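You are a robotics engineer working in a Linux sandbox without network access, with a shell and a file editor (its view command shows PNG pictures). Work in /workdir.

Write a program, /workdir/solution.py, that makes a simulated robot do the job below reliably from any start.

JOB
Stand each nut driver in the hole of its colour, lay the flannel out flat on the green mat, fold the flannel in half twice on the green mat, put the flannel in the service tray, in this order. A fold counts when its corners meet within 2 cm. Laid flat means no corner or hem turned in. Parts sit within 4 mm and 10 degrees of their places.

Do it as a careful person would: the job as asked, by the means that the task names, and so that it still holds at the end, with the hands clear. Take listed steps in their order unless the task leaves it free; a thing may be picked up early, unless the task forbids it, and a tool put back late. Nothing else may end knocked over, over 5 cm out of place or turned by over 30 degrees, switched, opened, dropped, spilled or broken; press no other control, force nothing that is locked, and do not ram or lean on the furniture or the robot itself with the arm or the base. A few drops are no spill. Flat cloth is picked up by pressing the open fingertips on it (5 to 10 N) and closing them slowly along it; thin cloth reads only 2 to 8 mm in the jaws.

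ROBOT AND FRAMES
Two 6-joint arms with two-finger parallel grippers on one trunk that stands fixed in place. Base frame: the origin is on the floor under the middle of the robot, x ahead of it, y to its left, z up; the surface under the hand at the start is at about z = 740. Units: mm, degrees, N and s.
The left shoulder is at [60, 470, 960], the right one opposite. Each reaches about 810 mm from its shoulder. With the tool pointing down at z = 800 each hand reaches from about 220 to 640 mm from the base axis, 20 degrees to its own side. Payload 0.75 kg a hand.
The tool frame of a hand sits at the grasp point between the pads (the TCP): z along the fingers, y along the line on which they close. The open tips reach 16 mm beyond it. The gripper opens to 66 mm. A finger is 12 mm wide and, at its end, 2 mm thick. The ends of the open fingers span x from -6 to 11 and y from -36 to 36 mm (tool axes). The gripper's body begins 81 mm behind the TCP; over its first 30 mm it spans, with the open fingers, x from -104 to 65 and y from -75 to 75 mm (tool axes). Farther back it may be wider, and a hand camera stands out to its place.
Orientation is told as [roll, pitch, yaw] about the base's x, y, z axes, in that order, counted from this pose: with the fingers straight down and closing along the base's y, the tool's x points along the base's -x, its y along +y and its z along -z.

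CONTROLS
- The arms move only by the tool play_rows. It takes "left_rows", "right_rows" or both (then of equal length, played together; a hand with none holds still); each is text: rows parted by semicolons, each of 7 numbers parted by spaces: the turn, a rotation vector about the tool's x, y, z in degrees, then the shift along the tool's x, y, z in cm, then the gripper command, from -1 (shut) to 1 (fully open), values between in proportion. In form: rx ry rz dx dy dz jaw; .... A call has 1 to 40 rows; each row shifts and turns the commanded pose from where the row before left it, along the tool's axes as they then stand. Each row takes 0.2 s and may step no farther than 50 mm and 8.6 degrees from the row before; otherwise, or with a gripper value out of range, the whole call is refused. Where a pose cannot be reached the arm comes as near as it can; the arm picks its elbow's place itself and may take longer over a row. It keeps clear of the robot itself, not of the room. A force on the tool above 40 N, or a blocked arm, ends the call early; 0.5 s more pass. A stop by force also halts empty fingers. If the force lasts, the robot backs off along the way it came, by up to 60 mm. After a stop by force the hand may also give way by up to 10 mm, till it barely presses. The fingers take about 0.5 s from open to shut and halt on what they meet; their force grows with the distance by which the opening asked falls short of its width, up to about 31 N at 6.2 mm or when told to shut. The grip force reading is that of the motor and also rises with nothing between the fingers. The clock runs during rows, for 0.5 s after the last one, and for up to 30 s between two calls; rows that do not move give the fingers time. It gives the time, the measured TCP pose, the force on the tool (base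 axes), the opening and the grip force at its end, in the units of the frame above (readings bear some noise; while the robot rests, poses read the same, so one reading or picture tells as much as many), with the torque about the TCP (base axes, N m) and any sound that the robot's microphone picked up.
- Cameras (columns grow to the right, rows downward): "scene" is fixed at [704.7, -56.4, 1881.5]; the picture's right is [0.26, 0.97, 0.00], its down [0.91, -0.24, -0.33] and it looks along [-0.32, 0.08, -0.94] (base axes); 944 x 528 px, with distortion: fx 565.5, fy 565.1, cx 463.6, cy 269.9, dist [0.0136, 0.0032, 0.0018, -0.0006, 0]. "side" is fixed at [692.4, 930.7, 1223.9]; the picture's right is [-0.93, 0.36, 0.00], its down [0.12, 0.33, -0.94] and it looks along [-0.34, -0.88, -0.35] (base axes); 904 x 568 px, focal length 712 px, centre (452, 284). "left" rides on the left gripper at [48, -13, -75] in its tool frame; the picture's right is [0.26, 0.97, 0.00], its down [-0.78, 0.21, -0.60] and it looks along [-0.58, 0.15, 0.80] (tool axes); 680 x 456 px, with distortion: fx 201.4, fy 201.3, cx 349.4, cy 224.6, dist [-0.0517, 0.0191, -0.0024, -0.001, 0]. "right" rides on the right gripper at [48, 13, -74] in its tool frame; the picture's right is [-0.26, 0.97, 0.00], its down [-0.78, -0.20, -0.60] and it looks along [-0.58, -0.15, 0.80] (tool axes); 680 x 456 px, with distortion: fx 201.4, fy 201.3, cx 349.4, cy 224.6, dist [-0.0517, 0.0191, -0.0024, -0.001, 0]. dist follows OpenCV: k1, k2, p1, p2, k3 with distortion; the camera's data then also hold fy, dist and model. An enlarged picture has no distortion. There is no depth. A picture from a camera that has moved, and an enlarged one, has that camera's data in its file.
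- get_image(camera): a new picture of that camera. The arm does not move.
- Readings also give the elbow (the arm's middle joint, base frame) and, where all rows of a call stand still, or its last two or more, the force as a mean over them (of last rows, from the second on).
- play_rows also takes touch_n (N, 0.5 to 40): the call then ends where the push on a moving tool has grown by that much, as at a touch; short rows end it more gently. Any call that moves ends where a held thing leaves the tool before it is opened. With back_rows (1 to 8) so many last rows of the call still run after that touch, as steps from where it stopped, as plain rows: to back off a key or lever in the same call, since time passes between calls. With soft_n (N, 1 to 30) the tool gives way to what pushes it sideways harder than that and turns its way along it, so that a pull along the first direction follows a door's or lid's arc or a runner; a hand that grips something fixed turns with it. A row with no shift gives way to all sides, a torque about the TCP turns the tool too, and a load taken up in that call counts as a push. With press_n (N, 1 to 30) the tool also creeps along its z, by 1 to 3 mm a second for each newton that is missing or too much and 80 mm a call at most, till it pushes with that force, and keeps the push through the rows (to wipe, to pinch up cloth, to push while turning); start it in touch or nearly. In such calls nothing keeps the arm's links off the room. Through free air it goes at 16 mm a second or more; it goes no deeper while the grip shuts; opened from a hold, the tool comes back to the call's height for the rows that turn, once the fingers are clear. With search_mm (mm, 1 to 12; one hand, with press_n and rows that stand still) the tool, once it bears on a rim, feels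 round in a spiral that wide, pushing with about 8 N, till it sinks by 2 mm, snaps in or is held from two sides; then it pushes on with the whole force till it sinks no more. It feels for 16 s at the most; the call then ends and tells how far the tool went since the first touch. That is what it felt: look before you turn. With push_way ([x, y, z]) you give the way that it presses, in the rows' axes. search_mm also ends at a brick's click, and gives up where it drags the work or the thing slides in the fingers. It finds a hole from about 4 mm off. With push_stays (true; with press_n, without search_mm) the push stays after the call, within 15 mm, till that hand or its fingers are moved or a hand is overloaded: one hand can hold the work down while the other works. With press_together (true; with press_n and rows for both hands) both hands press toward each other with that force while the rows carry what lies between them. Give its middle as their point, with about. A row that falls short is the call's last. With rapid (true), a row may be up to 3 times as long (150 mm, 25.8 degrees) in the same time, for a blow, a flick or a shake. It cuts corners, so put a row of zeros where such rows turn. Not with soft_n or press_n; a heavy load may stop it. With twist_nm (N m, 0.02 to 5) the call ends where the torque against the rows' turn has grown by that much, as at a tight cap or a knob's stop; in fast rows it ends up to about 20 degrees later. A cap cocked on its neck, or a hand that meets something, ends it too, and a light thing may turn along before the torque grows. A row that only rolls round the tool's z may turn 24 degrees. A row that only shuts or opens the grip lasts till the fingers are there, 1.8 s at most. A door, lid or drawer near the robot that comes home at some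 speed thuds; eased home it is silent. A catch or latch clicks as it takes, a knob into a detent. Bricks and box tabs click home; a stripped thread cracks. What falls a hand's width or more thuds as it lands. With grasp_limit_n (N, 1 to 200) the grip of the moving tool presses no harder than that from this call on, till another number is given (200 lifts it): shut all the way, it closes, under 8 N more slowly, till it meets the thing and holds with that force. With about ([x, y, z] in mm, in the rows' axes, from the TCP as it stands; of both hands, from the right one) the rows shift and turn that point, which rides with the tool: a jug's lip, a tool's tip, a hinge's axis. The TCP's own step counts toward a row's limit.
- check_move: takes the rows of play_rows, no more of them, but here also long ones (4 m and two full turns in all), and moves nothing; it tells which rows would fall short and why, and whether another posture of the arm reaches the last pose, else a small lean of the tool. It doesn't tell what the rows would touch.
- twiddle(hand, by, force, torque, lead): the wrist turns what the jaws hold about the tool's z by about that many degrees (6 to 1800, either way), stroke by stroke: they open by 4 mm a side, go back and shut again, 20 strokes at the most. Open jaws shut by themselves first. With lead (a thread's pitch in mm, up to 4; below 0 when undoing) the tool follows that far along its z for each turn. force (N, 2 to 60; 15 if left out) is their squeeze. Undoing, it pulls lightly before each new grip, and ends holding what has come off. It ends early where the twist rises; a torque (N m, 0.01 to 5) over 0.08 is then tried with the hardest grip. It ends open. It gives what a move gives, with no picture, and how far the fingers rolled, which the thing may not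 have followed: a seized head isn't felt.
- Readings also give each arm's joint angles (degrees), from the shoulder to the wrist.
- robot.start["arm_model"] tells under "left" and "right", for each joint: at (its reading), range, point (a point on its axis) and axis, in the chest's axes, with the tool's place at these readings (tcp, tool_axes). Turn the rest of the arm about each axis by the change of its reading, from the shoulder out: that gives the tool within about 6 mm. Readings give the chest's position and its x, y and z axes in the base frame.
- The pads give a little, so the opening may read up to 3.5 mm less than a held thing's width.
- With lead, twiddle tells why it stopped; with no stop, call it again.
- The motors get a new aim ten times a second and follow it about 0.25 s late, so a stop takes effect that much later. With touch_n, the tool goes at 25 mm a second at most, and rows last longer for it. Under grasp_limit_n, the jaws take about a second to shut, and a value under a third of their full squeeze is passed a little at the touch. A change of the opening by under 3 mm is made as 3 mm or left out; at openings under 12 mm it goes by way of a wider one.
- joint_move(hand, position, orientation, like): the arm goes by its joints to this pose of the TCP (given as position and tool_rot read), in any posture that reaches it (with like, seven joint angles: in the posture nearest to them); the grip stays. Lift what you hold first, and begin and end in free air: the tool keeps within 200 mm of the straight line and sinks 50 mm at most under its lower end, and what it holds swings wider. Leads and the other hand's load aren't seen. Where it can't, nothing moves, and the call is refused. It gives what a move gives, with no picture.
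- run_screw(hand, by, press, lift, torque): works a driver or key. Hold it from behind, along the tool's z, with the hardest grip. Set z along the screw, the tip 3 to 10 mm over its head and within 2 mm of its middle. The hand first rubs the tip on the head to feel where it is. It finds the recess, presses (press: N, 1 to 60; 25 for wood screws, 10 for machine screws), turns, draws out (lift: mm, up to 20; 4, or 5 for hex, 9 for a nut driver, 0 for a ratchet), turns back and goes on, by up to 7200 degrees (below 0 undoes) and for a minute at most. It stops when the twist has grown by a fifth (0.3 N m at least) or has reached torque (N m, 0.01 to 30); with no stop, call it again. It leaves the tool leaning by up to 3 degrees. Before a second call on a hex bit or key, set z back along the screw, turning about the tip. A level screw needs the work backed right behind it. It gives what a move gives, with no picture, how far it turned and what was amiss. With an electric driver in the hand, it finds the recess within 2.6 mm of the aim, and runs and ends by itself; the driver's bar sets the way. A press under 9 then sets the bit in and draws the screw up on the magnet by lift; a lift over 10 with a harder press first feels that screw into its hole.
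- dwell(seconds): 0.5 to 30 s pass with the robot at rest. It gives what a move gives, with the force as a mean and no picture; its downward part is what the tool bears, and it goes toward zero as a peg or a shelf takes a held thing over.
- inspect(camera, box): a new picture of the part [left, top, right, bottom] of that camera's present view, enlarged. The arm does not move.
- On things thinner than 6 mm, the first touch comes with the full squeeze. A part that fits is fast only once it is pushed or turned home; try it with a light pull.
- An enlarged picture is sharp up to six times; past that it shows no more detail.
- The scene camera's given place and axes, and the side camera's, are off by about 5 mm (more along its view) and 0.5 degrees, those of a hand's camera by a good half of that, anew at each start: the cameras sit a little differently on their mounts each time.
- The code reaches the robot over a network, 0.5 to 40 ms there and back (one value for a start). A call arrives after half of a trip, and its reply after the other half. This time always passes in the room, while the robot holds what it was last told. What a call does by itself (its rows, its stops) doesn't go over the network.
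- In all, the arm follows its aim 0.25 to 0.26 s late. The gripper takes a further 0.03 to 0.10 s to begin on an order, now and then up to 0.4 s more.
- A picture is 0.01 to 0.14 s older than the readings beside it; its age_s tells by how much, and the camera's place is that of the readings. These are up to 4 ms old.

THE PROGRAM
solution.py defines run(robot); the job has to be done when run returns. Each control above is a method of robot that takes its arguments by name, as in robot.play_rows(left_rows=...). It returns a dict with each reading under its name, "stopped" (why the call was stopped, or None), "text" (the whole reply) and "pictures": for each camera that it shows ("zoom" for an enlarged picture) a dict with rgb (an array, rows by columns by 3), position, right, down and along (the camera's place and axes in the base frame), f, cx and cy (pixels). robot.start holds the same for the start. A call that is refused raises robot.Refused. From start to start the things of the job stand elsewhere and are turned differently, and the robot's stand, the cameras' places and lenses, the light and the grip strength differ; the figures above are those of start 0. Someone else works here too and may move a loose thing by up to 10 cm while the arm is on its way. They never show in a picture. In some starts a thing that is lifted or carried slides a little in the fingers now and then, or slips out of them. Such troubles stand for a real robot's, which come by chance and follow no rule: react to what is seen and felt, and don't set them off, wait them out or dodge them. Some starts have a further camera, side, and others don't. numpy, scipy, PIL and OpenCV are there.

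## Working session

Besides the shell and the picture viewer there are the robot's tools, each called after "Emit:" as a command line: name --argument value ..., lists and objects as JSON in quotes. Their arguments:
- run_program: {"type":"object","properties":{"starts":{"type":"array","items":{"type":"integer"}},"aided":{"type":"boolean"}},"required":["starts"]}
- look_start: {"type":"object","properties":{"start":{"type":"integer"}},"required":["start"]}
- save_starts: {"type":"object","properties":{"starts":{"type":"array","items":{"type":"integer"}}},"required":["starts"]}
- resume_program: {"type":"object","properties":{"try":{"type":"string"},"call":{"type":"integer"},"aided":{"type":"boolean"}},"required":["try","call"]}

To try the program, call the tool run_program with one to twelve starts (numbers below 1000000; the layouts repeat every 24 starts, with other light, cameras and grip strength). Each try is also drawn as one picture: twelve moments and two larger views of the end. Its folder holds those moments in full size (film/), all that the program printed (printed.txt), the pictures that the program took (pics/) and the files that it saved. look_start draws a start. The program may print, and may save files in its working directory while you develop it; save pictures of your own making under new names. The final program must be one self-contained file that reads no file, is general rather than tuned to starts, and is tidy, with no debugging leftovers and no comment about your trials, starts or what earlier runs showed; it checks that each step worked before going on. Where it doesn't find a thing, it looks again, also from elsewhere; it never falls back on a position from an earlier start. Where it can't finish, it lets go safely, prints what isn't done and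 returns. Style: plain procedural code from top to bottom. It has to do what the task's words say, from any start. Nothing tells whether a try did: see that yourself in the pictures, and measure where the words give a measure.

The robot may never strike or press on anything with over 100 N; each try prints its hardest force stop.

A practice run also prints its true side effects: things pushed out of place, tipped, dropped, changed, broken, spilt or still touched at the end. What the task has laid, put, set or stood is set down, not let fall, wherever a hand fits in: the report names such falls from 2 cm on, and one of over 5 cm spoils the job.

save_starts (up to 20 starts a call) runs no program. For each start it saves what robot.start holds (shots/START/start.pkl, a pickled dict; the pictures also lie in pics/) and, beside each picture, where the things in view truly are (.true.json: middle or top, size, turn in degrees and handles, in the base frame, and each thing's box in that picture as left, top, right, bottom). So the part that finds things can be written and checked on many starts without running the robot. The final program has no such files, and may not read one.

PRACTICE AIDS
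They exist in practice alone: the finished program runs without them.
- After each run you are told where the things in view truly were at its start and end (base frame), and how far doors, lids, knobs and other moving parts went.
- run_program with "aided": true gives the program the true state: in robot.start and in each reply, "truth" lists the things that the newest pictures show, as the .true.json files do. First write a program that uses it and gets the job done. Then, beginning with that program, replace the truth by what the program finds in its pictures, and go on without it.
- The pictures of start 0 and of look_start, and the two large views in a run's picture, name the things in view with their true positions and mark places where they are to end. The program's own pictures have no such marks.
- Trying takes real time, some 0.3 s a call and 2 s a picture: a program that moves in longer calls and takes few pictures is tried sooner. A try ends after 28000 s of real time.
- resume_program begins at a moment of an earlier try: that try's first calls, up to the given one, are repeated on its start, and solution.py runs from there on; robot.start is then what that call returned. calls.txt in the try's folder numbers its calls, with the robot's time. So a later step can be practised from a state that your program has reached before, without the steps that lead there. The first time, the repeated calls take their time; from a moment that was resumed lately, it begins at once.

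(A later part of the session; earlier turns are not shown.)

```bash
cd /workdir; cat src/l_folding.py src/m_stowing.py src/y_dev.py dev/m5.py; cat dev/mk.sh dev/f2.sh dev/ms.sh
```

```text
# ---------------------------------------------------------------- folding the flannel

def far_corners():
    """The two corners, left and right, of the far edge that still lies on the mat."""
    cloth = cloth_on_table()
    describe(cloth)  # DEV
    true = [corner.place for corner in cloth.corners if corner.likeness > 0.5] if cloth else []
    pairs = [(a, b) for a in true for b in true if a[1] > b[1] and abs(length(a - b) - LONG_SIDE) < 20
             and min(a[0], b[0]) > cloth.outline[:, 0].max() - 60]
    if not pairs:
        raise Mishap("the far edge of the flannel is not to be seen")
    return np.array(max(pairs, key=lambda pair: pair[0][0] + pair[1][0]))


def fold_lengthwise(cloth, pair):
    """Lift the near edge, draw the flannel within reach, and carry that edge over to the far one."""
    back = np.clip(farthest_left(20, home_corner()[1] - 17) - 190, -245, -220)
    span = lift_edge(cloth, pair, [back, to_frame(S.mat, pair[0].place)[1] - 20], SHORT_SIDE / 2 - 8)
    for short, height in ((90, 100), (40, 52)):
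        corners = far_corners()
        way = heading(corners[1] - corners[0])
        left = corners.mean(0) - span / 2 * direction(way) - FLAP * direction(way + 90)
        log("far corners", corners.ravel(), "left", left)  # DEV
        glide([abreast(left - short * direction(way + 90), span, height, way)], step=14)
        snap()  # DEV
    lay_edge(abreast(left, span, 0, way), way + 90, TABLE_Z + 2)


def lead_end(hand, spot, way, height, tilt, opening=0.0):
    """Lead a held edge to a spot, the hand tipped forward along its way as far as the reach allows."""
    yaw = yaw_of(hand) + wrap(way + 90 - yaw_of(hand), 180)
    for less in range(tilt, -50, -2):
        axes = tipped(tool_axes(yaw), way + 180, less)
        if any(q[2] > 28 for q in postures(hand, above_mat(spot, height), axes, TIP, 0.5)):
            break
    path = line(hand, S.goal[hand], above_mat(spot, height), axes, step=14, count=4 if opening else None)
    stopped = follow({hand: path}, np.linspace(0, opening, len(path) + 1)[1:])
    log("roll", spot, height, tilt, axes[:, 2] * 10)  # DEV
    if stopped:
        raise Mishap(stopped)


def leave_end(hand, end, way, height):
    """Bring a held edge to just above its end, and open the fingers forward so that it falls that way."""
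    lead_end(hand, end - (FLAP + 4) * direction(way), way, height, 20)
    snap()  # DEV
    lead_end(hand, end + 4 * direction(way), way, height + 8, 10, 64.0)
    draw_off({hand: 60 * UP}, 15)


def take_side(hand, cloth, place, inward, tilt, opening=SWEEP_OPENING):
    """Take all layers of the folded flannel by one side; returns whether that worked."""
    plan = plan_sweep(hand, place, inward, tilt, opening)
    return bool(plan) and sweep(plan, cloth)


def strip_ends(strip):
    """The points on the right and left end of the once folded flannel that lie midway between its edges."""
    near_left, near_right, far_right, far_left = four_corners(strip)
    return (far + (SHORT_SIDE / 4 - 1) * unit(near - far) for near, far in ((near_right, far_right), (near_left, far_left)))


# The second fold's course: how far along the strip, how high and how far tipped forward.
ROLL_OVER = ((72, 58, 48), (115, 42, 40), (165, 36, 20))


def fold_crosswise():
    """With the right hand, roll both layers of the strip's right end over to its left end, so low that no corner droops."""
    for _ in range(4):
        strip = look_at_cloth()
        log("STRIP", sides_of(four_corners(strip))); save_state("fold1")  # DEV
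        start, end = strip_ends(strip)
        way = heading(end - start)
        if take_side("right", strip, start, way, 10.0):
            break
    else:
        raise Mishap("the right hand could not take the end of the strip")
    ahead = direction(way)
    back = next((back for back in range(0, 200, 5) if distance_from("right", end - (back + FLAP) * ahead) < 575), 200)
    log("back", back)  # DEV
    start, end = start + (FLAP - back) * ahead, end - back * ahead
    if back:
        lead_end("right", start, way, 24, 10)
    lead_end("right", start + 30 * ahead, way, 42, 28)
    strip = cloth_on_table()
    describe(strip)  # DEV
    seen = strip and list(strip_ends(strip))[1]
    log("end seen", seen - end)  # DEV
    if strip is None or length(seen - end) > 35:
        raise Mishap("the strip has not followed the hand")
    for along, height, tilt in ROLL_OVER:
        lead_end("right", start + along * ahead, way, height, tilt)
        snap()  # DEV
    lead_end("right", seen - (FLAP + 60) * ahead, way, 35, 20)
    leave_end("right", seen, way, 30)


# ---------------------------------------------------------------- putting the flannel in the tray
# Drawn along by its last fold, the flannel has no loose corner in front that could catch.

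def last_fold(packet):
    """The middle of the side that lies opposite the striped hems, and the heading from those hems to it."""
    corners = four_corners(packet)
    middles = (corners + np.roll(corners, -1, 0)) / 2
    striped = []
    for side, middle in enumerate(middles):
        inward = unit(middles[side - 2] - middle)
        band = middle + np.arange(-60, 61, 4)[:, None, None] * across(inward) + np.arange(12, 45, 2)[:, None] * inward
        striped.append(value_at(packet, packet.stripes, band).max(1).mean())
    side = np.argmax(striped)
    log("striped", np.array(striped) * 10)  # DEV
    return middles[side - 2], heading(middles[side - 2] - middles[side])


def turn_round(packet, turn):
    """Slide the folded flannel to a spot near the tray and turn it there under the right hand's fingertips."""
    spots = from_frame(S.mat, [[-66, y] for y in range(105, -100, -5)])
    shift = spots[np.argmax(distance_from("right", spots) < 570)] - packet.middle
    slide(packet, [packet.middle], shift, turn if distance_from("right", packet.middle) < 580 else 0.0)


def draw_into_tray(packet, fold, way):
    """Take the flannel by its fold, and draw it low over the tray's wall on to the floor."""
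    lane = np.mean(TRAY_INSIDE, 0)[0] - 4
    hand = "left" if distance_from("left", fold) < 700 else "right"
    if take_side(hand, packet, fold, way + 180, 14.0, 52.0):
        way, first = S.tray[2] + 90, to_frame(S.tray, fold)[1]
        lead_end(hand, fold + 10 * direction(way), way, 50, 20)
        for y in (min(first + 90, 20), 30):
            lead_end(hand, from_frame(S.tray, [lane, y]), way, 54, 20)
            snap()  # DEV
        leave_end(hand, from_frame(S.tray, [lane, 82]), way, 32)


def stow_flannel():
    for _ in range(8):
        packet = look_at_cloth(middle=from_frame(S.mat, [0, 200]))
        log("PACKET", sides_of(four_corners(packet))); save_state("packet%d" % S.count); snap()  # DEV
        if within(S.tray, TRAY_INSIDE, packet.outline, 3).all():
            return
        fold, way = last_fold(packet)
        turn = wrap(S.tray[2] + 90 - way)
        if abs(turn) > 25:
            turn_round(packet, 1.03 * turn)
        else:
            draw_into_tray(packet, fold, way)
    raise Trouble("the folded flannel could not be brought into the tray")


#DEVFILE
np.set_printoptions(precision=1, suppress=True, linewidth=250)
T0 = time.time(); S.debug = None; S.size = 0
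def log(*a):
    with open("log.txt", "a") as f: print(*a, file=f)
def report(hands, n, options, stopped):
    r = S.last
    log("[%4.0f %6.1f] n%d" % (time.time() - T0, r["t"], n), {k: v for k, v in options.items() if k != "push_way"} or "",
        *["| %s %s e%s q%s F%s w%.1f g%.0f" % (h[0], now_at(h)[0], now_at(h)[0] - aimed_at(h)[0], S.reading[h].round().astype(int), np.round(r[h + "_ft_force"]).astype(int), width(h), r[h + "_grasp_force"]) for h in hands], stopped or "")
    if stopped or "search_mm" in options: log("      TEXT", " ".join(l for l in r["text"].split("\n") if not l.startswith(("left_", "right_", "chest", "t:")))[:500])
def save_state(name):
    pickle.dump({k: v for k, v in vars(S).items() if k not in ("robot",)}, open(name + ".pkl", "wb"))
    log("STATE", name, "t", S.last["t"])
def load_state(robot, path):
    S.grip = {}; vars(S).update(pickle.load(open(path, "rb"))); S.robot = robot
def keep(name, obj): pickle.dump(obj, open(name + ".pkl", "wb"))
def show(name, rgb): cv2.imwrite(name + ".jpg", np.clip(rgb, 0, 255).astype(np.uint8)[..., ::-1])


def record(name, camera):
    S.count = getattr(S, "count", 0) + 1
    c = dict(camera); c["rgb"] = cv2.imencode(".jpg", camera["rgb"][..., ::-1], [cv2.IMWRITE_JPEG_QUALITY, 96])[1]
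    keep("c%03d_%s" % (S.count, name), dict(camera=c, truth=getattr(S, "truth", None), tray=S.tray, mat=getattr(S, "mat", None), holes=S.holes,
         tool={h: now_at(h, TCP) for h in HANDS}, held=getattr(S, "held", None), t=S.last["t"]))
    log("   pic c%03d_%s" % (S.count, name))




def describe(cloth):
    t = [o for o in (S.truth or []) if o["name"] == "flannel" and "own_corners" in o]
    if t: log("TRUTH", np.array(t[0]["own_corners"]).astype(int).tolist(), {k: v for k, v in t[0].items() if k in ("lies_open", "top_z", "foot_top_z", "folds")})
    if cloth is None: return log("no cloth")
    log("cloth share %.2f" % cloth.share, [(*c.place.round().astype(int).tolist(), int(c.angle), round(float(c.likeness), 2)) for c in cloth.corners])
    im = cloth.view.copy(); cell = lambda p: tuple(int(round(v)) for v in ((np.asarray(p)[:2] - cloth.origin) / CLOTH_CELL)[::-1])
    for p in cloth.outline[::2]: cv2.circle(im, cell(p), 0, (255, 0, 255), -1)
    for c in cloth.corners:
        cv2.circle(im, cell(c.place), 4, (255, 255, 255), 1)
        if c.likeness > 0.3: cv2.line(im, cell(c.place), cell(c.place + 40 * c.likeness * direction(c.long)), (0, 255, 255), 2)
    for k, p in enumerate(t[0]["own_corners"] if t else []): cv2.putText(im, str(k), tuple(np.add(cell(p), (-4, 4)).tolist()), 0, 0.45, (0, 0, 255), 2)
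    show("v%03d" % S.count, im)
def snap(name="side"):
    try: r = S.robot.get_image(camera=name)
    except Exception as e: name = "scene"; r = S.robot.get_image(camera=name)
    show("s%03d_%.0f_%s" % (S.count, S.last["t"], name), r["pictures"][name]["rgb"])
    t = [o for o in (r.get("truth") or []) if o["name"] == "flannel" and "own_corners" in o]
    if t and 0: log("HANG", (max(now_at(h)[0][2] for h in HANDS if S.opening[h] == 0) - np.array(t[0]["own_corners"])[:, 2]).astype(int) if min(S.opening.values()) == 0 else "")
def true_corners():
    return np.array([o for o in S.truth if o["name"] == "flannel" and "own_corners" in o][0]["own_corners"], float)
def take_over(robot, path):
    load_state(robot, path); note(robot.start); S.goal = dict(S.reading)
    for h in HANDS:
        S.command[h] = read_pose(robot.start, h); S.opening[h] = 0.0 if width(h) < 12 else FULLY_OPEN; S.adrift[h] = True; S.lead[h] = np.zeros(6); anchor(h)
def variant(first):
    import os
    k = max(int(n[:3]) for n in os.listdir('/workdir/runs') if n[:3].isdigit()); log("VARIANT", os.getcwd(), k, k - first)
    return k - first
def tell(tag):
    take_close_up("scene", mat_corners(70)); c = true_corners(); d = c[:, None] - c
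    log("TRUTH", tag, c.astype(int).tolist(), "3d %.0f xy %.0f" % (length(d).max(), length(d[..., :2]).max()), [o["top_z"] for o in S.truth if o["name"] == "flannel"])
def zsnap(points):
    r = S.robot.get_image(camera="side")["pictures"]["side"]; p = project(r, points); c = p.mean(0); h = np.abs(p - c).max()
    z = S.robot.inspect(camera="side", box=[int(c[0] - h), int(c[1] - h * .6), int(c[0] + h), int(c[1] + h * .6)])
    show("h%03d_%.0f" % (S.count, S.last["t"]), z["pictures"]["zoom"]["rgb"])
def run(robot):
    begin(robot); survey(); save_state("surveyed")
    try:
        stand_drivers(); save_state("stood"); park(HANDS, tray_corners(60)); take_close_up("scene", tray_corners(90))
        S.limit = S.last["t"] + 330
        cloth, pair = spread_flannel(); save_state("flat"); print("flat at", S.last["t"])
        fold_lengthwise(cloth, pair); fold_crosswise(); stow_flannel(); print("done")
    except Exception as e:
        import traceback; log(traceback.format_exc()); print("EXC", repr(e)[:100])
#!/bin/bash
# mk.sh RUN STATE 'python body' : build a resume main
cd /workdir; python3 dev/res.py $1 $2
{ echo "def run(robot):"; echo "    load_state(robot, '/workdir/runs/$1/$2.pkl'); note(robot.start); S.limit = 1e9"; echo "    try:"; echo "$3" | sed 's/^/        /'; echo "    except Exception as e:"; echo "        import traceback; log(traceback.format_exc()); print('EXC', repr(e)[:100])"; } > dev/m_tmp.py
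python3 dev/build.py dev/m_tmp.py
#!/bin/bash
cd /workdir; r=$(ls runs | tail -1); grep -a "VARIANT\|TRUTH\|roll\|Trace\|Error\|short\|MISHAP\|grip\|back" runs/$r/log.txt | cut -c1-160; python3 dev/zoom.py $r "$@"
#!/bin/bash
# ms.sh RUNNO cols w starts... : one-line logs + stacked montage
r=$1; c=$2; w=$3; shift 3
for s in "$@"; do echo "== $s"; /workdir/dev/lg.sh ${r}_start$s 150 | grep -v "^grip\|TRUTH\|HELD .* True\|^  \|Trace\|^shades\|surveyed\|^lay edge\|held thing" | sed 's/likeness //; s/free //; s/long //; s/False/F/g; s/True/T/g; s/\(\.[0-9]\)[0-9]\{3,\}/\1/g; s/^\(\[ *[0-9]* *[0-9.]*\]\).*g[0-9]* /\1 /; s/^take //; s/STATE //' | tr '\n' ';'; echo; python3 /workdir/dev/vv.py ${r}_start$s $c $w $PATS; cp /workdir/dev/v.jpg /workdir/dev/v_$s.jpg; done
python3 - "$@" <<'EOP'
import cv2,numpy as np,sys
cv2.imwrite('/workdir/dev/v.jpg',np.vstack([np.pad(cv2.imread('/workdir/dev/v_%s.jpg'%s),((0,4),(0,0),(0,0)),constant_values=255) for s in sys.argv[1:]]))
EOP
```

```bash
cd /workdir; cat src/d_motion.py; cat src/i_hanging_sight.py
```

```text
# ---------------------------------------------------------------- moving the arms
# The joints stick: each comes to rest short of its command. So the command leads the wanted
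# angle in the direction of travel, by a lag that is learned on the way.

USUAL_LAG = np.array([[-0.25, -1.0, -0.7, -0.5, -0.35, -0.6], [0.25, 0.3, 0.7, 0.5, 0.35, 0.6]])
GRIPPER_CORNERS = np.array([[5, -36, 16], [5, 36, 16], [65, -45, -81], [65, 45, -81], [0, -75, -81],
                            [0, 75, -81], [-104, -25, -81], [-104, 25, -81], [-55, 0, -70], [0, 0, -40]], float)
TRAVEL_Z = 915.0


def read_pose(reply, hand):
    axes = Rotation.from_euler("xyz", reply[hand + "_tool_rot"], degrees=True).as_matrix() @ FINGERS_DOWN
    return np.array(reply[hand + "_position"], float), axes


def note(reply):
    S.last = reply
    for hand in HANDS:
        rounded = np.delete(reply[hand + "_joint angles"], 2) * JOINT_SIGN[hand]
        S.reading[hand] = solve_near(hand, *read_pose(reply, hand), rounded, TCP, 3.0, AS_READ)


def begin(robot):
    S.robot = robot
    S.model = {hand: np.zeros(11) for hand in HANDS}
    S.mount = {name: np.zeros(6) for name in HANDS + ("scene",)}
    S.reading, S.holes, S.tray, S.standing, S.lying, S.grip = {}, {}, None, set(), {}, {}
    note(robot.start)
    S.goal = dict(S.reading)
    S.command = {hand: read_pose(robot.start, hand) for hand in HANDS}
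    S.lead = {hand: np.zeros(6) for hand in HANDS}
    S.lag = {hand: USUAL_LAG.copy() for hand in HANDS}
    S.opening = {hand: FULLY_OPEN for hand in HANDS}
    S.adrift = {hand: True for hand in HANDS}
    S.lens = {"scene": robot.start["pictures"]["scene"]}
    for hand in HANDS:
        place, axes = S.command[hand]
        S.lens[hand] = shifted(robot.start["pictures"][hand], axes.T, -axes.T @ place)


def width(hand):
    return S.last[hand + "_width"]


def now_at(hand, point=TIP):
    return tool_pose(hand, S.reading[hand], point)


def aimed_at(hand, point=TIP):
    return tool_pose(hand, S.goal[hand], point)


def go_by_joints(hand, q):
    """Command joint angles outright, which needs no straight path; returns whether that worked."""
    place, axes = tool_pose(hand, q, TCP, AS_READ)
    angles = Rotation.from_matrix(axes @ FINGERS_DOWN).as_euler("xyz", degrees=True)
    try:
        note(S.robot.joint_move(hand=hand, position=place.tolist(), orientation=angles.tolist(),
                                like=np.insert(q * JOINT_SIGN[hand], 2, 0.0).tolist()))
    except S.robot.Refused as refusal:
        log("joint move refused", refusal)  # DEV
        return False
    S.command[hand], S.adrift[hand] = (place, axes), bool(S.last["stopped"])
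    report([hand], 0, {"joints": 1}, S.last["stopped"])  # DEV
    return not S.adrift[hand]


def bulge(hand, q):
    """How far the fingertips stray from the straight line when the joints go to these angles."""
    ends = [tool_pose(hand, angles, TIP)[0] for angles in (S.reading[hand], q, (S.reading[hand] + q) / 2)]
    return length(ends[2] - (ends[0] + ends[1]) / 2)


def rows_for(commands, openings):
    """Rows of text, the pose that each leaves commanded and the command that each belongs to."""
    rows, poses, sources = {hand: [] for hand in commands}, {hand: [S.command[hand]] for hand in commands}, []
    for i in range(len(next(iter(commands.values())))):
        aims = {hand: tool_pose(hand, commands[hand][i], TCP, AS_READ) for hand in commands}
        moves = {hand: (aims[hand][0] - poses[hand][-1][0], turn_of(poses[hand][-1][1].T @ aims[hand][1]))
                 for hand in commands}
        parts = max(int(max(length(shift) / 49.5, length(turn) / 8.5)) + 1 for shift, turn in moves.values())
        sources += [i] * parts
        for hand, (shift, turn) in moves.items():
            for _ in range(parts):
                place, axes = poses[hand][-1]
                jaw = 2 * openings[hand][i] / FULLY_OPEN - 1
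                rows[hand].append(" ".join("%.4f" % v for v in (*turn / parts, *axes.T @ shift / parts / 10, jaw)))
                poses[hand].append((place + shift / parts, axes @ turned(turn / parts)))
    return rows, poses, sources


def play(commands, openings, **options):
    """Play commanded joint angles as rows; returns why the robot stopped early, or None."""
    rows, poses, sources = rows_for(commands, openings)
    for first in range(0, len(sources), 40):
        note(S.robot.play_rows(**{hand + "_rows": "; ".join(rows[hand][first:first + 40]) for hand in rows}, **options))
        stopped, short = S.last["stopped"], re.search(r"row (\d+)[^()]*short", S.last["text"])
        for hand in commands:
            S.command[hand] = poses[hand][min(first + 40, len(sources))]
            S.opening[hand] = openings[hand][-1]
        report(commands, len(sources), options, stopped or (short and "fell short"))  # DEV
        if short and not stopped:
            i = sources[first + int(short.group(1)) - 1]
            if all(bulge(hand, commands[hand][i]) < 15 and go_by_joints(hand, commands[hand][i]) for hand in commands):
                rest = [{hand: values[hand][i + 1:] for hand in commands} for values in (commands, openings)]
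                return play(*rest, **options)
            stopped = "out of reach"
        if stopped or "press_n" in options:
            for hand in commands:
                axes = S.command[hand][1]
                S.goal[hand] = S.reading[hand]
                place, read_axes = tool_pose(hand, S.goal[hand] + S.lead[hand], TCP, AS_READ)
                S.command[hand] = (place, axes if length(turn_of(axes.T @ read_axes)) < 3 else read_axes)
                S.adrift[hand] = True
        if stopped:
            return stopped
    return None


def follow(paths, opening=None, **options):
    """Move through joint angles, one row each, the hands together."""
    count = max(len(path) for path in paths.values())
    commands, openings = {}, {}
    for hand, path in paths.items():
        commands[hand] = []
        for q in list(path) + [path[-1]] * (count - len(path)):
            if np.abs(q - S.goal[hand]).max() > 1e-6:
                S.lead[hand] = np.clip(S.lead[hand] + 8 * (q - S.goal[hand]), *S.lag[hand])
            S.goal[hand] = q
            commands[hand].append(q + S.lead[hand])
        openings[hand] = np.broadcast_to(S.opening[hand] if opening is None else opening, count)
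    return play(commands, openings, **options)


def anchor(hand):
    """In free air, set the command afresh after a stop has left it unknown."""
    q = S.reading[hand]
    if S.adrift[hand] and go_by_joints(hand, q + S.lead[hand]):
        S.goal[hand] = q


def settle(hands, tolerance=2.0, point=TIP):
    """In free air, nudge the joints that are off until the tool has come to where it is wanted."""
    for turn in range(4):
        commands = {}
        for hand in hands:
            if np.abs(S.goal[hand] - S.reading[hand]).max() > 3:
                S.goal[hand] = solve_near(hand, *aimed_at(hand, point), S.reading[hand], point)
            miss, lead, lag = S.goal[hand] - S.reading[hand], S.lead[hand], S.lag[hand]
            pushing = np.array([lead <= lag[0] + 1e-6, lead >= lag[1] - 1e-6])
            if turn == 0 and not S.adrift[hand]:
                lag[:] = np.sort(np.clip(lag + 0.4 * miss * pushing, USUAL_LAG - 1.2, USUAL_LAG + 1.2), 0)
            place = now_at(hand, point)[0]
            if length(place - aimed_at(hand, point)[0]) > tolerance:
                _, _, spins, points = arm_chain(hand, S.reading[hand])
                matters = np.radians(np.abs(miss)) * length(np.cross(spins, place - points)) > 0.4 * tolerance
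                middle, half = lag.mean(0), 0.4 * (lag[1] - lag[0])
                nudged = np.where(miss > 0, np.maximum(lead + 0.8 * miss, middle + half),
                                  np.minimum(lead + 0.8 * miss, middle - half))
                S.lead[hand] = np.where(matters, nudged, lead)
                if matters.any():
                    commands[hand] = [S.goal[hand] + S.lead[hand]]
        if not commands or play(commands, {hand: [S.opening[hand]] for hand in commands}):
            return


def line(hand, start, place, axes=None, point=TIP, step=36.0, count=None):
    """Joint angles along a straight line from those at `start`."""
    from_place, from_axes = tool_pose(hand, start, point)
    turn = np.zeros(3) if axes is None else turn_of(from_axes.T @ axes)
    count = count or int(max(length(place - from_place) / step, length(turn) / 6.5)) + 1
    path = [start]
    for share in np.arange(1, count + 1) / count:
        aim = from_place + share * (place - from_place)
        path.append(solve_near(hand, aim, from_axes @ turned(share * turn), path[-1], point))
    return path[1:]


def move(hand, place, axes=None, point=TIP, step=36.0, opening=None, **options):
    return follow({hand: line(hand, S.goal[hand], place, axes, point, step)}, opening, **options)


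def headroom(hand, q, load=(), ground=830.0):
    """How far the gripper and its load are above the ground and the things that stand on it."""
    place, axes = tool_pose(hand, q)
    points = place + np.vstack([GRIPPER_CORNERS, *load]) @ axes.T
    tops = np.where(points[:, 0] < 181, 864.0, ground)
    if S.holes:
        tops[within(S.tray, TRAY_OUTSIDE, points, 60 if ground > 785 else 0)] = 778.0 if ground > 730 else 765.0
        tops[within(S.tray, ((-25, -165), (25, 165)), points, 15)] = RAIL_Z + 8
        for colour in S.standing:
            tops[length(points[:, :2] - S.holes[colour]) < 42] = 888.0
    return (points[:, 2] - tops).min()


def arms_apart(hand, q):
    """The width of the widest upright gap between this arm and the other one as it stands."""
    ways, spread = direction(np.arange(0, 360, 10.0)), []
    for arm, angles in ((hand, q), (other_hand(hand), S.reading[other_hand(hand)])):
        place, axes, _, joints = arm_chain(arm, angles)
        spread.append(((place + GRIPPER_CORNERS @ axes.T)[:, :2] @ ways, joints[:, :2] @ ways))
    return np.max(np.minimum(spread[0][0].min(0), spread[0][1].min(0) - 45) - np.maximum(spread[1][0].max(0), spread[1][1].max(0) + 45))


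def swing(hand, start, end, load=(), spare=20.0, step=40.0):
    """Joint angles from one posture to another, raised where the gripper would come too low."""
    poses = [tool_pose(hand, start + share * (end - start)) for share in np.linspace(0, 1, 13)]
    count = int(12 * max(max(length(b[0] - a[0]) / step, length(turn_of(a[1].T @ b[1])) / 7.0)
                         for a, b in zip(poses, poses[1:]))) + 1
    count = max(count, int(np.abs(end - start).max() / 9) + 1)
    path = start + np.linspace(0, 1, count + 1)[:, None] * (end - start)
    for _ in range(3):
        lack = np.array([max(0.0, spare - headroom(hand, q, load)) for q in path])
        lack[[0, -1]] = 0
        if lack.max() < 2:
            break
        rows = np.arange(len(path))
        lift = np.max(lack[:, None] - 15.0 * np.abs(rows[:, None] - rows), 0).clip(0)
        for i in rows[1:-1]:
            place, axes = tool_pose(hand, path[i])
            path[i] = solve_near(hand, place + lift[i] * UP, axes, path[i], TCP, 1.5)
    return list(path[1:])


def rise(hand, start, z):
    """Joint angles that take the fingertips straight up to a height, if they are lower."""
    tip = tool_pose(hand, start, TIP)[0]
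    return line(hand, start, at_height(tip, z)) if tip[2] < z - 2 else [start]


def travel(hand, end, opening=None, floor=TRAVEL_Z):
    """Take an empty hand up, across and down to a posture."""
    for attempt in range(3):
        up = rise(hand, S.goal[hand], floor + 60 * attempt)
        down = rise(hand, end, floor + 60 * attempt)[::-1]
        if S.adrift[hand]:
            follow({hand: up})
            anchor(hand)
            up = [S.goal[hand]]
        if attempt == 2 and go_by_joints(hand, down[0]):
            S.goal[hand], up = down[0], down[:1]
        stopped = follow({hand: up + swing(hand, up[-1], down[0]) + down[1:] + [end]}, opening)
        if not stopped:
            if np.abs(S.reading[hand] - end).max() > 12 and bulge(hand, end) < 25:
                go_by_joints(hand, end + S.lead[hand])
            return
    raise Trouble("the %s arm was stopped on its way: %s" % (hand, stopped))


def nearest_posture(hand, options):
    return min(options, key=lambda q: np.abs(q - S.goal[hand]).sum())


def set_opening(hands, opening, rows=2, **options):
    return follow({hand: [S.goal[hand]] * rows for hand in hands}, opening, **options)


def parking(hand, region):
    """A posture near the shoulder in which the hand hides nothing of a region from above."""
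    outline = cv2.convexHull(project(camera_at("scene"), region).astype(np.float32))
    for inward in (0, 25, 50, 75):
        yaw = -inward if hand == "left" else inward
        place = at_height(SHOULDER[hand][:2] + 190 * direction(yaw), 990)
        q = nearest_posture(hand, postures(hand, place, tool_axes(yaw)))
        position, axes = tool_pose(hand, q)
        pixels = project(camera_at("scene"), position + GRIPPER_CORNERS @ axes.T)
        if all(cv2.pointPolygonTest(outline, tuple(pixel), True) < -4 for pixel in pixels):
            break
    return q


def park(hands, region):
    for hand in hands:
        q = parking(hand, region)
        if np.abs(q - S.goal[hand]).max() > 3:
            travel(hand, q)


def mat_corners(margin=0.0):
    return at_height(from_frame(S.mat, (MAT_HALF + margin) * np.array([[-1, -1], [1, -1], [1, 1], [-1, 1]])), TABLE_Z)


def tray_corners(margin=0.0):
    (x0, y0), (x1, y1) = np.add(TRAY_OUTSIDE, [[-margin], [margin]])
    return at_height(from_frame(S.tray, [[x0, y0], [x1, y0], [x1, y1], [x0, y1]]), TRAY_FLOOR_Z)




# ---------------------------------------------------------------- seeing the hanging flannel

def upright_view(camera, top, facing):
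    """The picture laid on an upright plane under a place: colours and places, indexed by depth and width."""
    depths, widths = np.arange(210.0, 470.0), np.arange(-130.0, 130.0)
    places = top - depths[:, None, None] * UP + widths[:, None] * at_height(direction(facing - 90), 0)
    return cv2.GaussianBlur(sample(camera["rgb"].astype(np.float32), project(camera, places)), (0, 0), 1.5, sigmaY=0.8), places


def level_stripes(view):
    """Each red stripe that runs across a view between yellow cloth, as its row in every column or nan."""
    red, green, blue = np.moveaxis(view, -1, 0)
    hue = (green - blue) / np.maximum(red - blue, 0.3 * red + 3)
    beside = np.minimum(np.roll(hue, 9, 0), np.roll(hue, -9, 0))
    ridge = (beside - hue) * (beside > 0.5) * (red > blue + 8)
    labels, count = ndimage.label(ridge > 0.16)
    stripes = []
    for label in range(1, count + 1):
        weights = (ridge - 0.15) * (labels == label)
        thickness = (weights > 0).sum(0)
        rows = np.arange(len(view)) @ weights / (weights.sum(0) + 1e-9)
        rows[(thickness < 3) | (thickness > 14)] = np.nan
        if np.isfinite(rows).sum() >= 22:
            stripes.append(rows)
    return stripes


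def hem_contrast(view, rows):
    """How sharply the picture changes a hem's width below a stripe, in each column."""
    below = np.nan_to_num(rows)[:, None] + np.arange(8, 42)
    levels = np.log(sample(view, np.stack([np.broadcast_to(np.arange(len(rows))[:, None], below.shape), below], -1)) + 8)
    return np.abs(levels[:, 5:] - levels[:, :-5]).max((1, 2))


def crossing(origins, rays):
    """The points nearest to pairs of sight lines."""
    gap, cosine = origins[1] - origins[0], np.sum(rays[0] * rays[1], -1)
    return origins[0] + rays[0] * ((rays[0] @ gap - cosine * (rays[1] @ gap)) / (1 - cosine ** 2))[:, None]


def hem_spots(cameras, top, facing):
    """Spots on the stripe of a hem that hangs level before two cameras, one above the other."""
    views, places = zip(*(upright_view(camera, top, facing) for camera in cameras))
    eyes, others, spots = [camera["position"] for camera in cameras], level_stripes(views[1]), []
    for rows in level_stripes(views[0]):
        curves = []
        for other in others:
            shared = np.flatnonzero(np.isfinite(rows + other))
            overlap = len(shared) / np.sum(np.isfinite(rows) | np.isfinite(other))
            if len(shared) >= 22 and overlap > 0.4:
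                rays = [unit(places[0][0, shared] - found[shared, None] * UP - eye) for found, eye in zip((rows, other), eyes)]
                curve = ndimage.gaussian_filter1d(crossing(eyes, rays), 2.0, 0, mode="nearest")
                if np.median(length((curve - top)[:, :2])) < 125:
                    curves.append((overlap, shared, curve))
        if curves:
            _, shared, curve = max(curves, key=lambda match: match[0])
            contrast = hem_contrast(views[0], rows)[shared]
            for i in range(10, len(curve) - 10, 3):
                around = slice(max(0, i - 16), i + 17)
                way = unit(curve[around][-3:].mean(0) - curve[around][:3].mean(0))
                spots.append(SimpleNamespace(place=curve[i], depth=length(curve[i] - top), contrast=np.median(contrast[around]),
                                             slope=abs(np.degrees(np.arcsin(way @ unit(curve[i] - top)))),
                                             slant=wrap(heading(way) - facing + 90), margin=min(i, len(curve) - i)))
    return spots
```

```bash
cd /workdir; awk '/STATE flat/{f=1} f' runs/048_start3/log.txt | grep -a -v "^\[\|^   pic\|^      TEXT" | cut -c1-190; ls runs/048_start3 | tr '\n' ' ' | cut -c1-3000; cat dev/vv.py
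```

```text
STATE flat t 492.4
grip left [350.1  79. ] yaw -90 lean 0 at [372.   73.3 740.4] w 1.9 g 32.7
HELD sweep True 1.9
TRUTH [[367, 87, 769], [308, -267, 751], [639, -313, 741], [658, 81, 741]] {'top_z': 769.0, 'lies_open': 0.94}
cloth share 0.95 [(307, -273, 97, 0.88), (639, -317, 94, 1.0), (662, 78, 98, 0.98), (409, 99, 131, 0.23), (363, 74, 138, 0.21), (333, 27, 117, 0.32)]
grip right [ 326.3 -260.8] yaw 76 lean 0 at [ 350.1 -261.   740.6] w 1.6 g 31.2
HELD sweep True 1.6
SPAN 361.3581338292468
TRUTH [[266, 81, 912], [269, -296, 917], [510, -268, 741], [459, 114, 741]] {'top_z': 917.0, 'lies_open': 0.67}
cloth share 0.90 [(195, -273, 118, 0.2), (249, -312, 100, 0.64), (512, -272, 94, 1.0), (464, 113, 102, 1.0), (224, 109, 142, 0.0), (186, 89, 121, 0.0)]
far corners [ 463.8  112.6  511.9 -272.1] left [444.5  96.9]
TRUTH [[350, 92, 857], [399, -276, 856], [505, -271, 741], [458, 114, 741]] {'top_z': 858.0, 'lies_open': 0.51}
cloth share 0.47 [(319, -143, 107, 0.28), (342, -238, 106, 0.29), (431, -283, 94, 0.78), (506, -275, 93, 1.0), (463, 113, 102, 0.99), (296, 96, 89, 0.33)]
far corners [ 462.6  113.   505.9 -274.9] left [443.4  96.3]
lay edge left [443.4  96.3 740. ] 0 [-3.4 -0.4 -9.4]
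lay edge right [ 483.5 -262.8  740. ] 0 [-3.4 -0.4 -9.4]
TRUTH [[464, 109, 761], [503, -261, 743], [505, -270, 741], [465, 116, 741]] {'top_z': 763.0, 'lies_open': 0.5}
cloth share 0.50 [(337, -289, 95, 1.0), (506, -271, 92, 0.9), (473, 112, 101, 0.68), (307, 104, 95, 0.86)]
STRIP [393.7 170.2 386.1 159.7]
STATE fold1 t 538.6
grip right [ 422.4 -263.9] yaw 6 lean 0 at [ 429.3 -244.5  742.1] w 5.9 g 16.4
HELD sweep True 2.2
back 95
roll [ 431.6 -353.4] 24 10 [ 0.2 -1.7 -9.8]
roll [ 428.5 -323.6] 42 28 [ 0.5 -4.7 -8.8]
TRUTH [[476, 18, 743], [496, -347, 771], [500, -353, 773], [473, 27, 741]] {'top_z': 802.0, 'lies_open': 0.46}
cloth share 0.31 [(329, -206, 76, 0.72), (376, -216, 131, 0.2), (429, -254, 89, 0.29), (500, -232, 89, 0.3), (480, 23, 103, 0.6), (313, 16, 96, 0.78)]
end seen [-1.5  5.7]
roll [ 424.2 -281.8] 58 48 [ 0.8 -7.4 -6.7]
roll [ 419.8 -239. ] 42 40 [ 0.7 -6.4 -7.7]
roll [ 414.7 -189.3] 36 20 [ 0.3 -3.4 -9.4]
roll [400.6 -61.3] 35 20 [ 0.3 -3.4 -9.4]
roll [394.9  -5.6] 30 20 [ 0.1 -1.4 -9.9]
roll [391.9  23.3] 38 10 [  0.   0. -10.]
TRUTH [[474, 25, 743], [460, -17, 744], [460, 14, 746], [473, 28, 741]] {'top_z': 764.0, 'lies_open': 0.27}
cloth share 0.26 [(318, -180, 105, 0.3), (490, -171, 101, 0.36), (480, 23, 102, 0.53), (298, 9, 113, 0.59)]
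PACKET [187.1 166.2 189.8 172.1]
STATE packet63 t 568.4
striped [0.7 0.  0.6 8.5]
slide [28.4 41.2] 180.21446013251548 ('right', array([398. , -76.7]), 0)
TRUTH [[332, -115, 743], [353, -77, 744], [345, -102, 746], [331, -117, 741]] {'top_z': 768.0, 'lies_open': 0.26}
cloth share 0.26 [(331, -119, 103, 0.42), (502, -142, 118, 0.25), (521, 57, 96, 0.3), (351, 75, 101, 0.3)]
PACKET [191.1 163.9 194.6 166. ]
STATE packet65 t 592.1
striped [ 0.6 10.   0.7  0. ]
grip left [434.3  44.5] yaw -6 lean 0 at [442.7  19.4 745.9] w 4.6 g 32.5
HELD sweep True 3.8
roll [436.5  74.3] 50 20 [-0.  -3.4 -9.4]
roll [441.3 154.3] 54 20 [-0.  -3.4 -9.4]
roll [442.3 359.7] 54 20 [-0.  -3.4 -9.4]
roll [442.5 386.7] 32 20 [-0.  -3.4 -9.4]
roll [442.6 415.7] 40 10 [-0.  -1.7 -9.8]
TRUTH [[343, 225, 749], [359, 268, 750], [355, 251, 751], [343, 221, 747]] {'top_z': 771.0, 'lies_open': 0.27}
cloth share 0.28 [(348, 222, 94, 0.42), (513, 216, 98, 0.53), (519, 429, 103, 0.3), (353, 427, 95, 0.3)]
PACKET [199.8 164.3 208.7 162.4]
STATE packet67 t 617.7
c001_scene.pkl c002_scenez.pkl c003_left.pkl c004_leftz.pkl c005_leftz.pkl c006_leftz.pkl c007_left.pkl c008_leftz.pkl c009_leftz.pkl c010_leftz.pkl c011_left.pkl c012_leftz.pkl c013_leftz.pkl c014_leftz.pkl c015_left.pkl c016_leftz.pkl c017_leftz.pkl c018_leftz.pkl c019_leftz.pkl c020_left.pkl c021_leftz.pkl c022_leftz.pkl c023_leftz.pkl c024_left.pkl c025_leftz.pkl c026_leftz.pkl c027_leftz.pkl c028_leftz.pkl c029_leftz.pkl c030_leftz.pkl c031_scenez.pkl c032_scenez.pkl c033_scenez.pkl c034_left.pkl c035_left.pkl c036_left.pkl c037_left.pkl c038_scenez.pkl c039_scenez.pkl c040_scenez.pkl c041_scenez.pkl c042_left.pkl c043_left.pkl c044_left.pkl c045_left.pkl c046_left.pkl c047_left.pkl c048_scenez.pkl c049_scenez.pkl c050_scenez.pkl c051_scenez.pkl c052_scenez.pkl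 c053_scenez.pkl c054_scenez.pkl c055_scenez.pkl c056_scenez.pkl c057_scenez.pkl c058_scenez.pkl c059_scenez.pkl c060_scenez.pkl c061_scenez.pkl c062_scenez.pkl c063_scenez.pkl c064_scenez.pkl c065_scenez.pkl c066_scenez.pkl c067_scenez.pkl calls.txt film film.png flat.pkl fold1.pkl log.txt packet63.pkl packet65.pkl packet67.pkl pics printed.txt round32.pkl round38.pkl round48.pkl round52.pkl round54.pkl s036_313_side.jpg s037_321_side.jpg s046_400_side.jpg s047_406_side.jpg s051_451_side.jpg s051_456_side.jpg s051_460_side.jpg s051_462_side.jpg s057_521_side.jpg s058_524_side.jpg s059_525_side.jpg s059_527_side.jpg s062_554_side.jpg s062_555_side.jpg s062_556_side.jpg s062_560_side.jpg s063_568_side.jpg s065_592_side.jpg s066_607_side.jpg s066_611_side.jpg s066_612_side.jpg s067_618_side.jpg solution.py stood.pkl surveyed.pkl v032.jpg v038.jpg v040.jpg v048.jpg v050.jpg v052.jpg v054.jpg v056.jpg v058.jpg v059.jpg v060.jpg v062.jpg v063.jpg v065.jpg v067.jpg 
# usage: vv.py rundir [cols] [w] [glob...]  -> dev/v.jpg
import sys,os
exec(open('/workdir/dev/lib.py').read())
os.path.exists('/workdir/dev/v.jpg') and os.remove('/workdir/dev/v.jpg'); d=sorted(glob.glob('/workdir/runs/'+sys.argv[1]+'*'))[0]; os.chdir(d)
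cols=int(sys.argv[2]) if len(sys.argv)>2 else 4; w=int(sys.argv[3]) if len(sys.argv)>3 else 420
pats=sys.argv[4:] or ['v*.jpg','s*_*.jpg']
fs=sorted(sum([glob.glob(p) for p in pats],[]),key=lambda f:(int(f[1:4]),f[0]!='v',f))
def crop(f):
    i=cv2.imread(f)[...,::-1]
    if f.endswith('side.jpg'): return i[:470,150:700]
    if f[0]=='v': return i[50:-50,50:-30]
    return i
montage([crop(f) for f in fs],cols,w,labels=fs)
```

```bash
cd /workdir; set -f; python3 dev/vv.py 048_start3 4 400 'v06*.jpg' 's06[23]*.jpg'
```

```text
(no output)
```

View /workdir/dev/v.jpg

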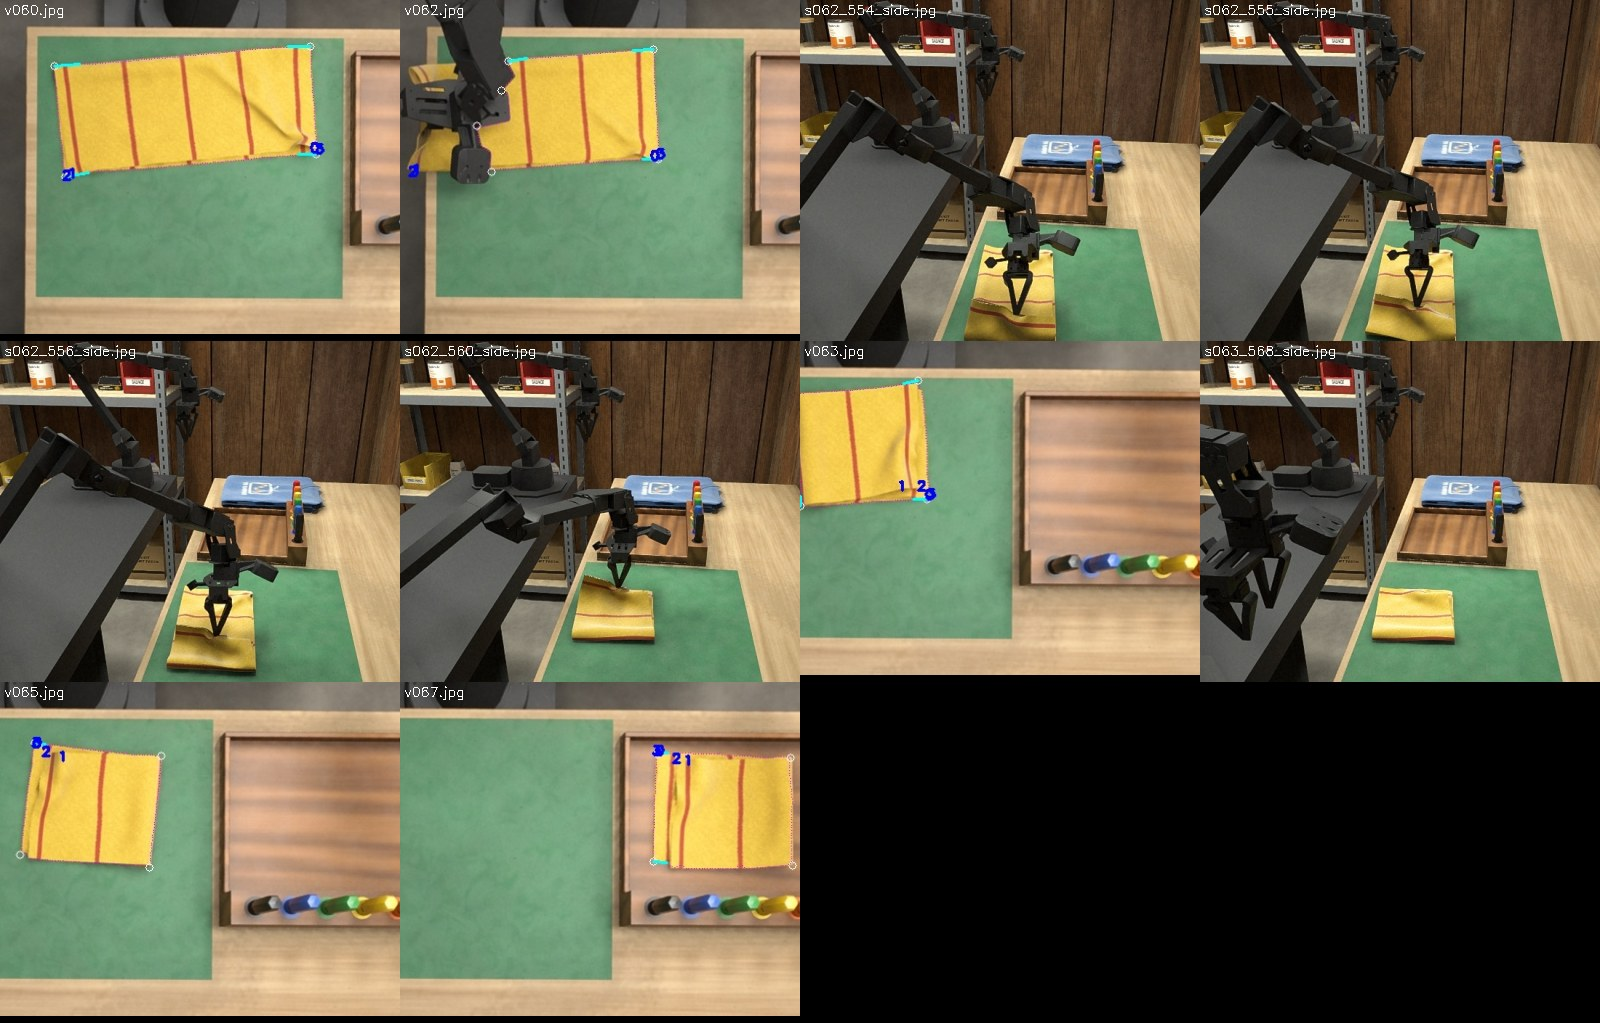

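```bash
cd /workdir; for r in 036 037 038 039 040 041 042 043 044 045 046 047; do for d in runs/${r}_*; do echo "== $d"; grep -a "^grip right\|^TRUTH" $d/log.txt | tail -n 30 | grep -a -A30 -m1 "^grip right" | (head -1; tail -1) | cut -c1-150; grep -a "TRUTH" $d/log.txt | tail -1 | cut -c1-130; grep -a "SHORT_SIDE / 4\|^ROLL_OVER\|inset =" $d/solution.py | cut -c1-170; done; done
```

```text
== runs/036_start3
TRUTH [[514, 122, 741], [551, -266, 741], [549, -260, 746], [510, 126, 741]] {'top_z': 756.0, 'lies_open': 0.51}
== runs/037_start3
grip right [ 500.7 -258.2] yaw 5 lean 0 at [ 505.8 -238.3  743. ] w 3.2 g 3.2
TRUTH [[520, 68, 741], [554, -95, 746], [557, -79, 761], [516, 71, 741]] {'top_z': 778.0, 'lies_open': 0.29}
== runs/038_start3
grip right [ 482.8 -260.2] yaw 5 lean 0 at [ 488.2 -238.6  743.8] w 2.4 g 32.9
TRUTH [[522, 47, 741], [521, 42, 757], [520, 52, 752], [519, 49, 742]] {'top_z': 776.0, 'lies_open': 0.26}
== runs/039_start3
grip right [ 468.9 -261.8] yaw 5 lean 0 at [ 475.5 -240.9  743.5] w 2.7 g 9.9
TRUTH [[503, 75, 741], [505, 42, 754], [509, 50, 753], [500, 78, 741]] {'top_z': 761.0, 'lies_open': 0.28}
== runs/040_start3
grip right [ 468.4 -261.8] yaw 5 lean 0 at [ 473.6 -240.6  743.4] w 3.0 g 6.4
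TRUTH [[517, 20, 741], [450, -63, 745], [516, 18, 759], [514, 23, 742]] {'top_z': 768.0, 'lies_open': 0.26}
== runs/041_start3
grip right [ 472.9 -261.3] yaw 5 lean 0 at [ 477.5 -239.9  743.5] w 2.7 g 6.8
TRUTH [[503, 119, 741], [501, 94, 753], [507, 97, 750], [499, 123, 741]] {'top_z': 769.0, 'lies_open': 0.27}
ROLL_OVER = ((30, 45, 28, 10), (75, 68, 48, 18), (120, 58, 48, 12), (170, 40, 22, 0), (230, 36, 10, 0))
== runs/042_start3
grip right [ 466.9 -262. ] yaw 5 lean 0 at [ 473.4 -237.   746. ] w 1.9 g 32.7
TRUTH [[513, 107, 741], [454, 7, 745], [524, 113, 750], [509, 110, 741]] {'top_z': 765.0, 'lies_open': 0.27}
ROLL_OVER = ((30, 42, 28), (72, 58, 48), (115, 42, 40), (165, 36, 12))
== runs/043_start3
grip right [ 466.9 -262. ] yaw 5 lean 0 at [ 473.9 -240.2  744.5] w 2.2 g 32.7
TRUTH [[516, 108, 741], [486, 110, 746], [517, 125, 750], [512, 113, 742]] {'top_z': 773.0, 'lies_open': 0.26}
ROLL_OVER = ((30, 42, 28), (72, 58, 48), (115, 42, 40), (165, 36, 12))
== runs/044_start3
grip right [ 466.9 -262. ] yaw 5 lean 0 at [ 471.8 -240.9  743.6] w 2.7 g 4.7
TRUTH [[533, -20, 741], [518, -22, 755], [525, -14, 751], [530, -17, 742]] {'top_z': 764.0, 'lies_open': 0.26}
ROLL_OVER = ((30, 42, 28), (72, 58, 48), (115, 42, 40), (165, 36, 20))
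== runs/045_start3
grip right [ 466.9 -262. ] yaw 5 lean 0 at [ 473.2 -240.4  743.6] w 2.7 g 4.4
TRUTH [[506.0, 244.0, 758.0], [518.0, 414.0, 753.0], [524.0, 413.0, 752.0], [459.0, 339.0, 764.0]]
ROLL_OVER = ((30, 42, 28), (72, 58, 48), (115, 42, 40), (165, 36, 20))
== runs/046_start3
grip right [ 466.9 -262. ] yaw 5 lean 0 at [ 472.8 -239.5  744.4] w 2.7 g 8.3
TRUTH [[351, -175, 741], [362, -172, 752], [349, -179, 754], [354, -179, 742]] {'top_z': 766.0, 'lies_open': 0.26}
ROLL_OVER = ((30, 42, 28), (72, 58, 48), (115, 42, 40), (165, 36, 20))
== runs/047_start3
grip right [ 466.9 -262. ] yaw 5 lean 0 at [ 473.5 -241.5  744.5] w 2.2 g 32.7
TRUTH spread [[525, -27, 741], [530, -31, 751], [531, -22, 748], [522, -24, 742]] 3d 14 xy 11 [759.0]
ROLL_OVER = ((30, 42, 28), (72, 58, 48), (115, 42, 40), (165, 36, 20))
```

```bash
cd /workdir; set -f; awk '/STATE stood/{f=1} f' runs/048_start7/log.txt | grep -a -v "^\[\|^   pic\|^      TEXT\|^grip" | cut -c1-150 | grep -a "hem\|SPAN\|STATE\|MISHAP"; python3 dev/vv.py 048_start7 6 300
```

```text
STATE stood t 257.6
STATE round33 t 264.3
hem [ 440.2 -136.1 1021.7] depth 364 slope 2 slant 3 contrast 1.5
hem [ 451.7 -107.6 1019.2] depth 364 slope 2 slant 4 contrast 1.5
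hem [ 465.9  -87.  1018.5] depth 365 slope 0 slant 20 contrast 1.5
hem [ 471.7  -82.7 1019.3] depth 364 slope 0 slant 16 contrast 1.5
HELD hem True 1.8 lean 135
SPAN 362.73577427653447
STATE round41 t 335.3
hem [ 460.6 -135.7 1076. ] depth 312 slope 1 slant -21 contrast 1.3
hem [ 455.3 -134.9 1075.7] depth 313 slope 1 slant -20 contrast 1.4
HELD hem True 1.8 lean 135
SPAN 302.58421123648554
STATE round49 t 420.6
hem [ 494.1  -30.4 1047. ] depth 350 slope 5 slant 11 contrast 0.4
hem [ 480.4  -38.4 1049.9] depth 337 slope 4 slant 0 contrast 1.1
hem [ 472.  -105.5 1049.4] depth 335 slope 3 slant -14 contrast 1.6
hem [ 498.6  -74.7 1046.7] depth 341 slope 1 slant -33 contrast 1.9
hem [ 497.9  -78.9 1049. ] depth 338 slope 0 slant -30 contrast 1.9
HELD hem True 1.8 lean 135
SPAN 333.1180213387994
STATE round70 t 512.2
hem [ 435.7  -71.8 1081.7] depth 311 slope 1 slant -16 contrast 0.8
hem [ 424.5  -92.1 1091. ] depth 302 slope 0 slant -28 contrast 1.0
hem [ 425.8  -94.2 1092.6] depth 300 slope 3 slant -24 contrast 1.0
HELD hem True 1.8 lean 135
SPAN 343.1417263371214
STATE round79 t 597.4
```

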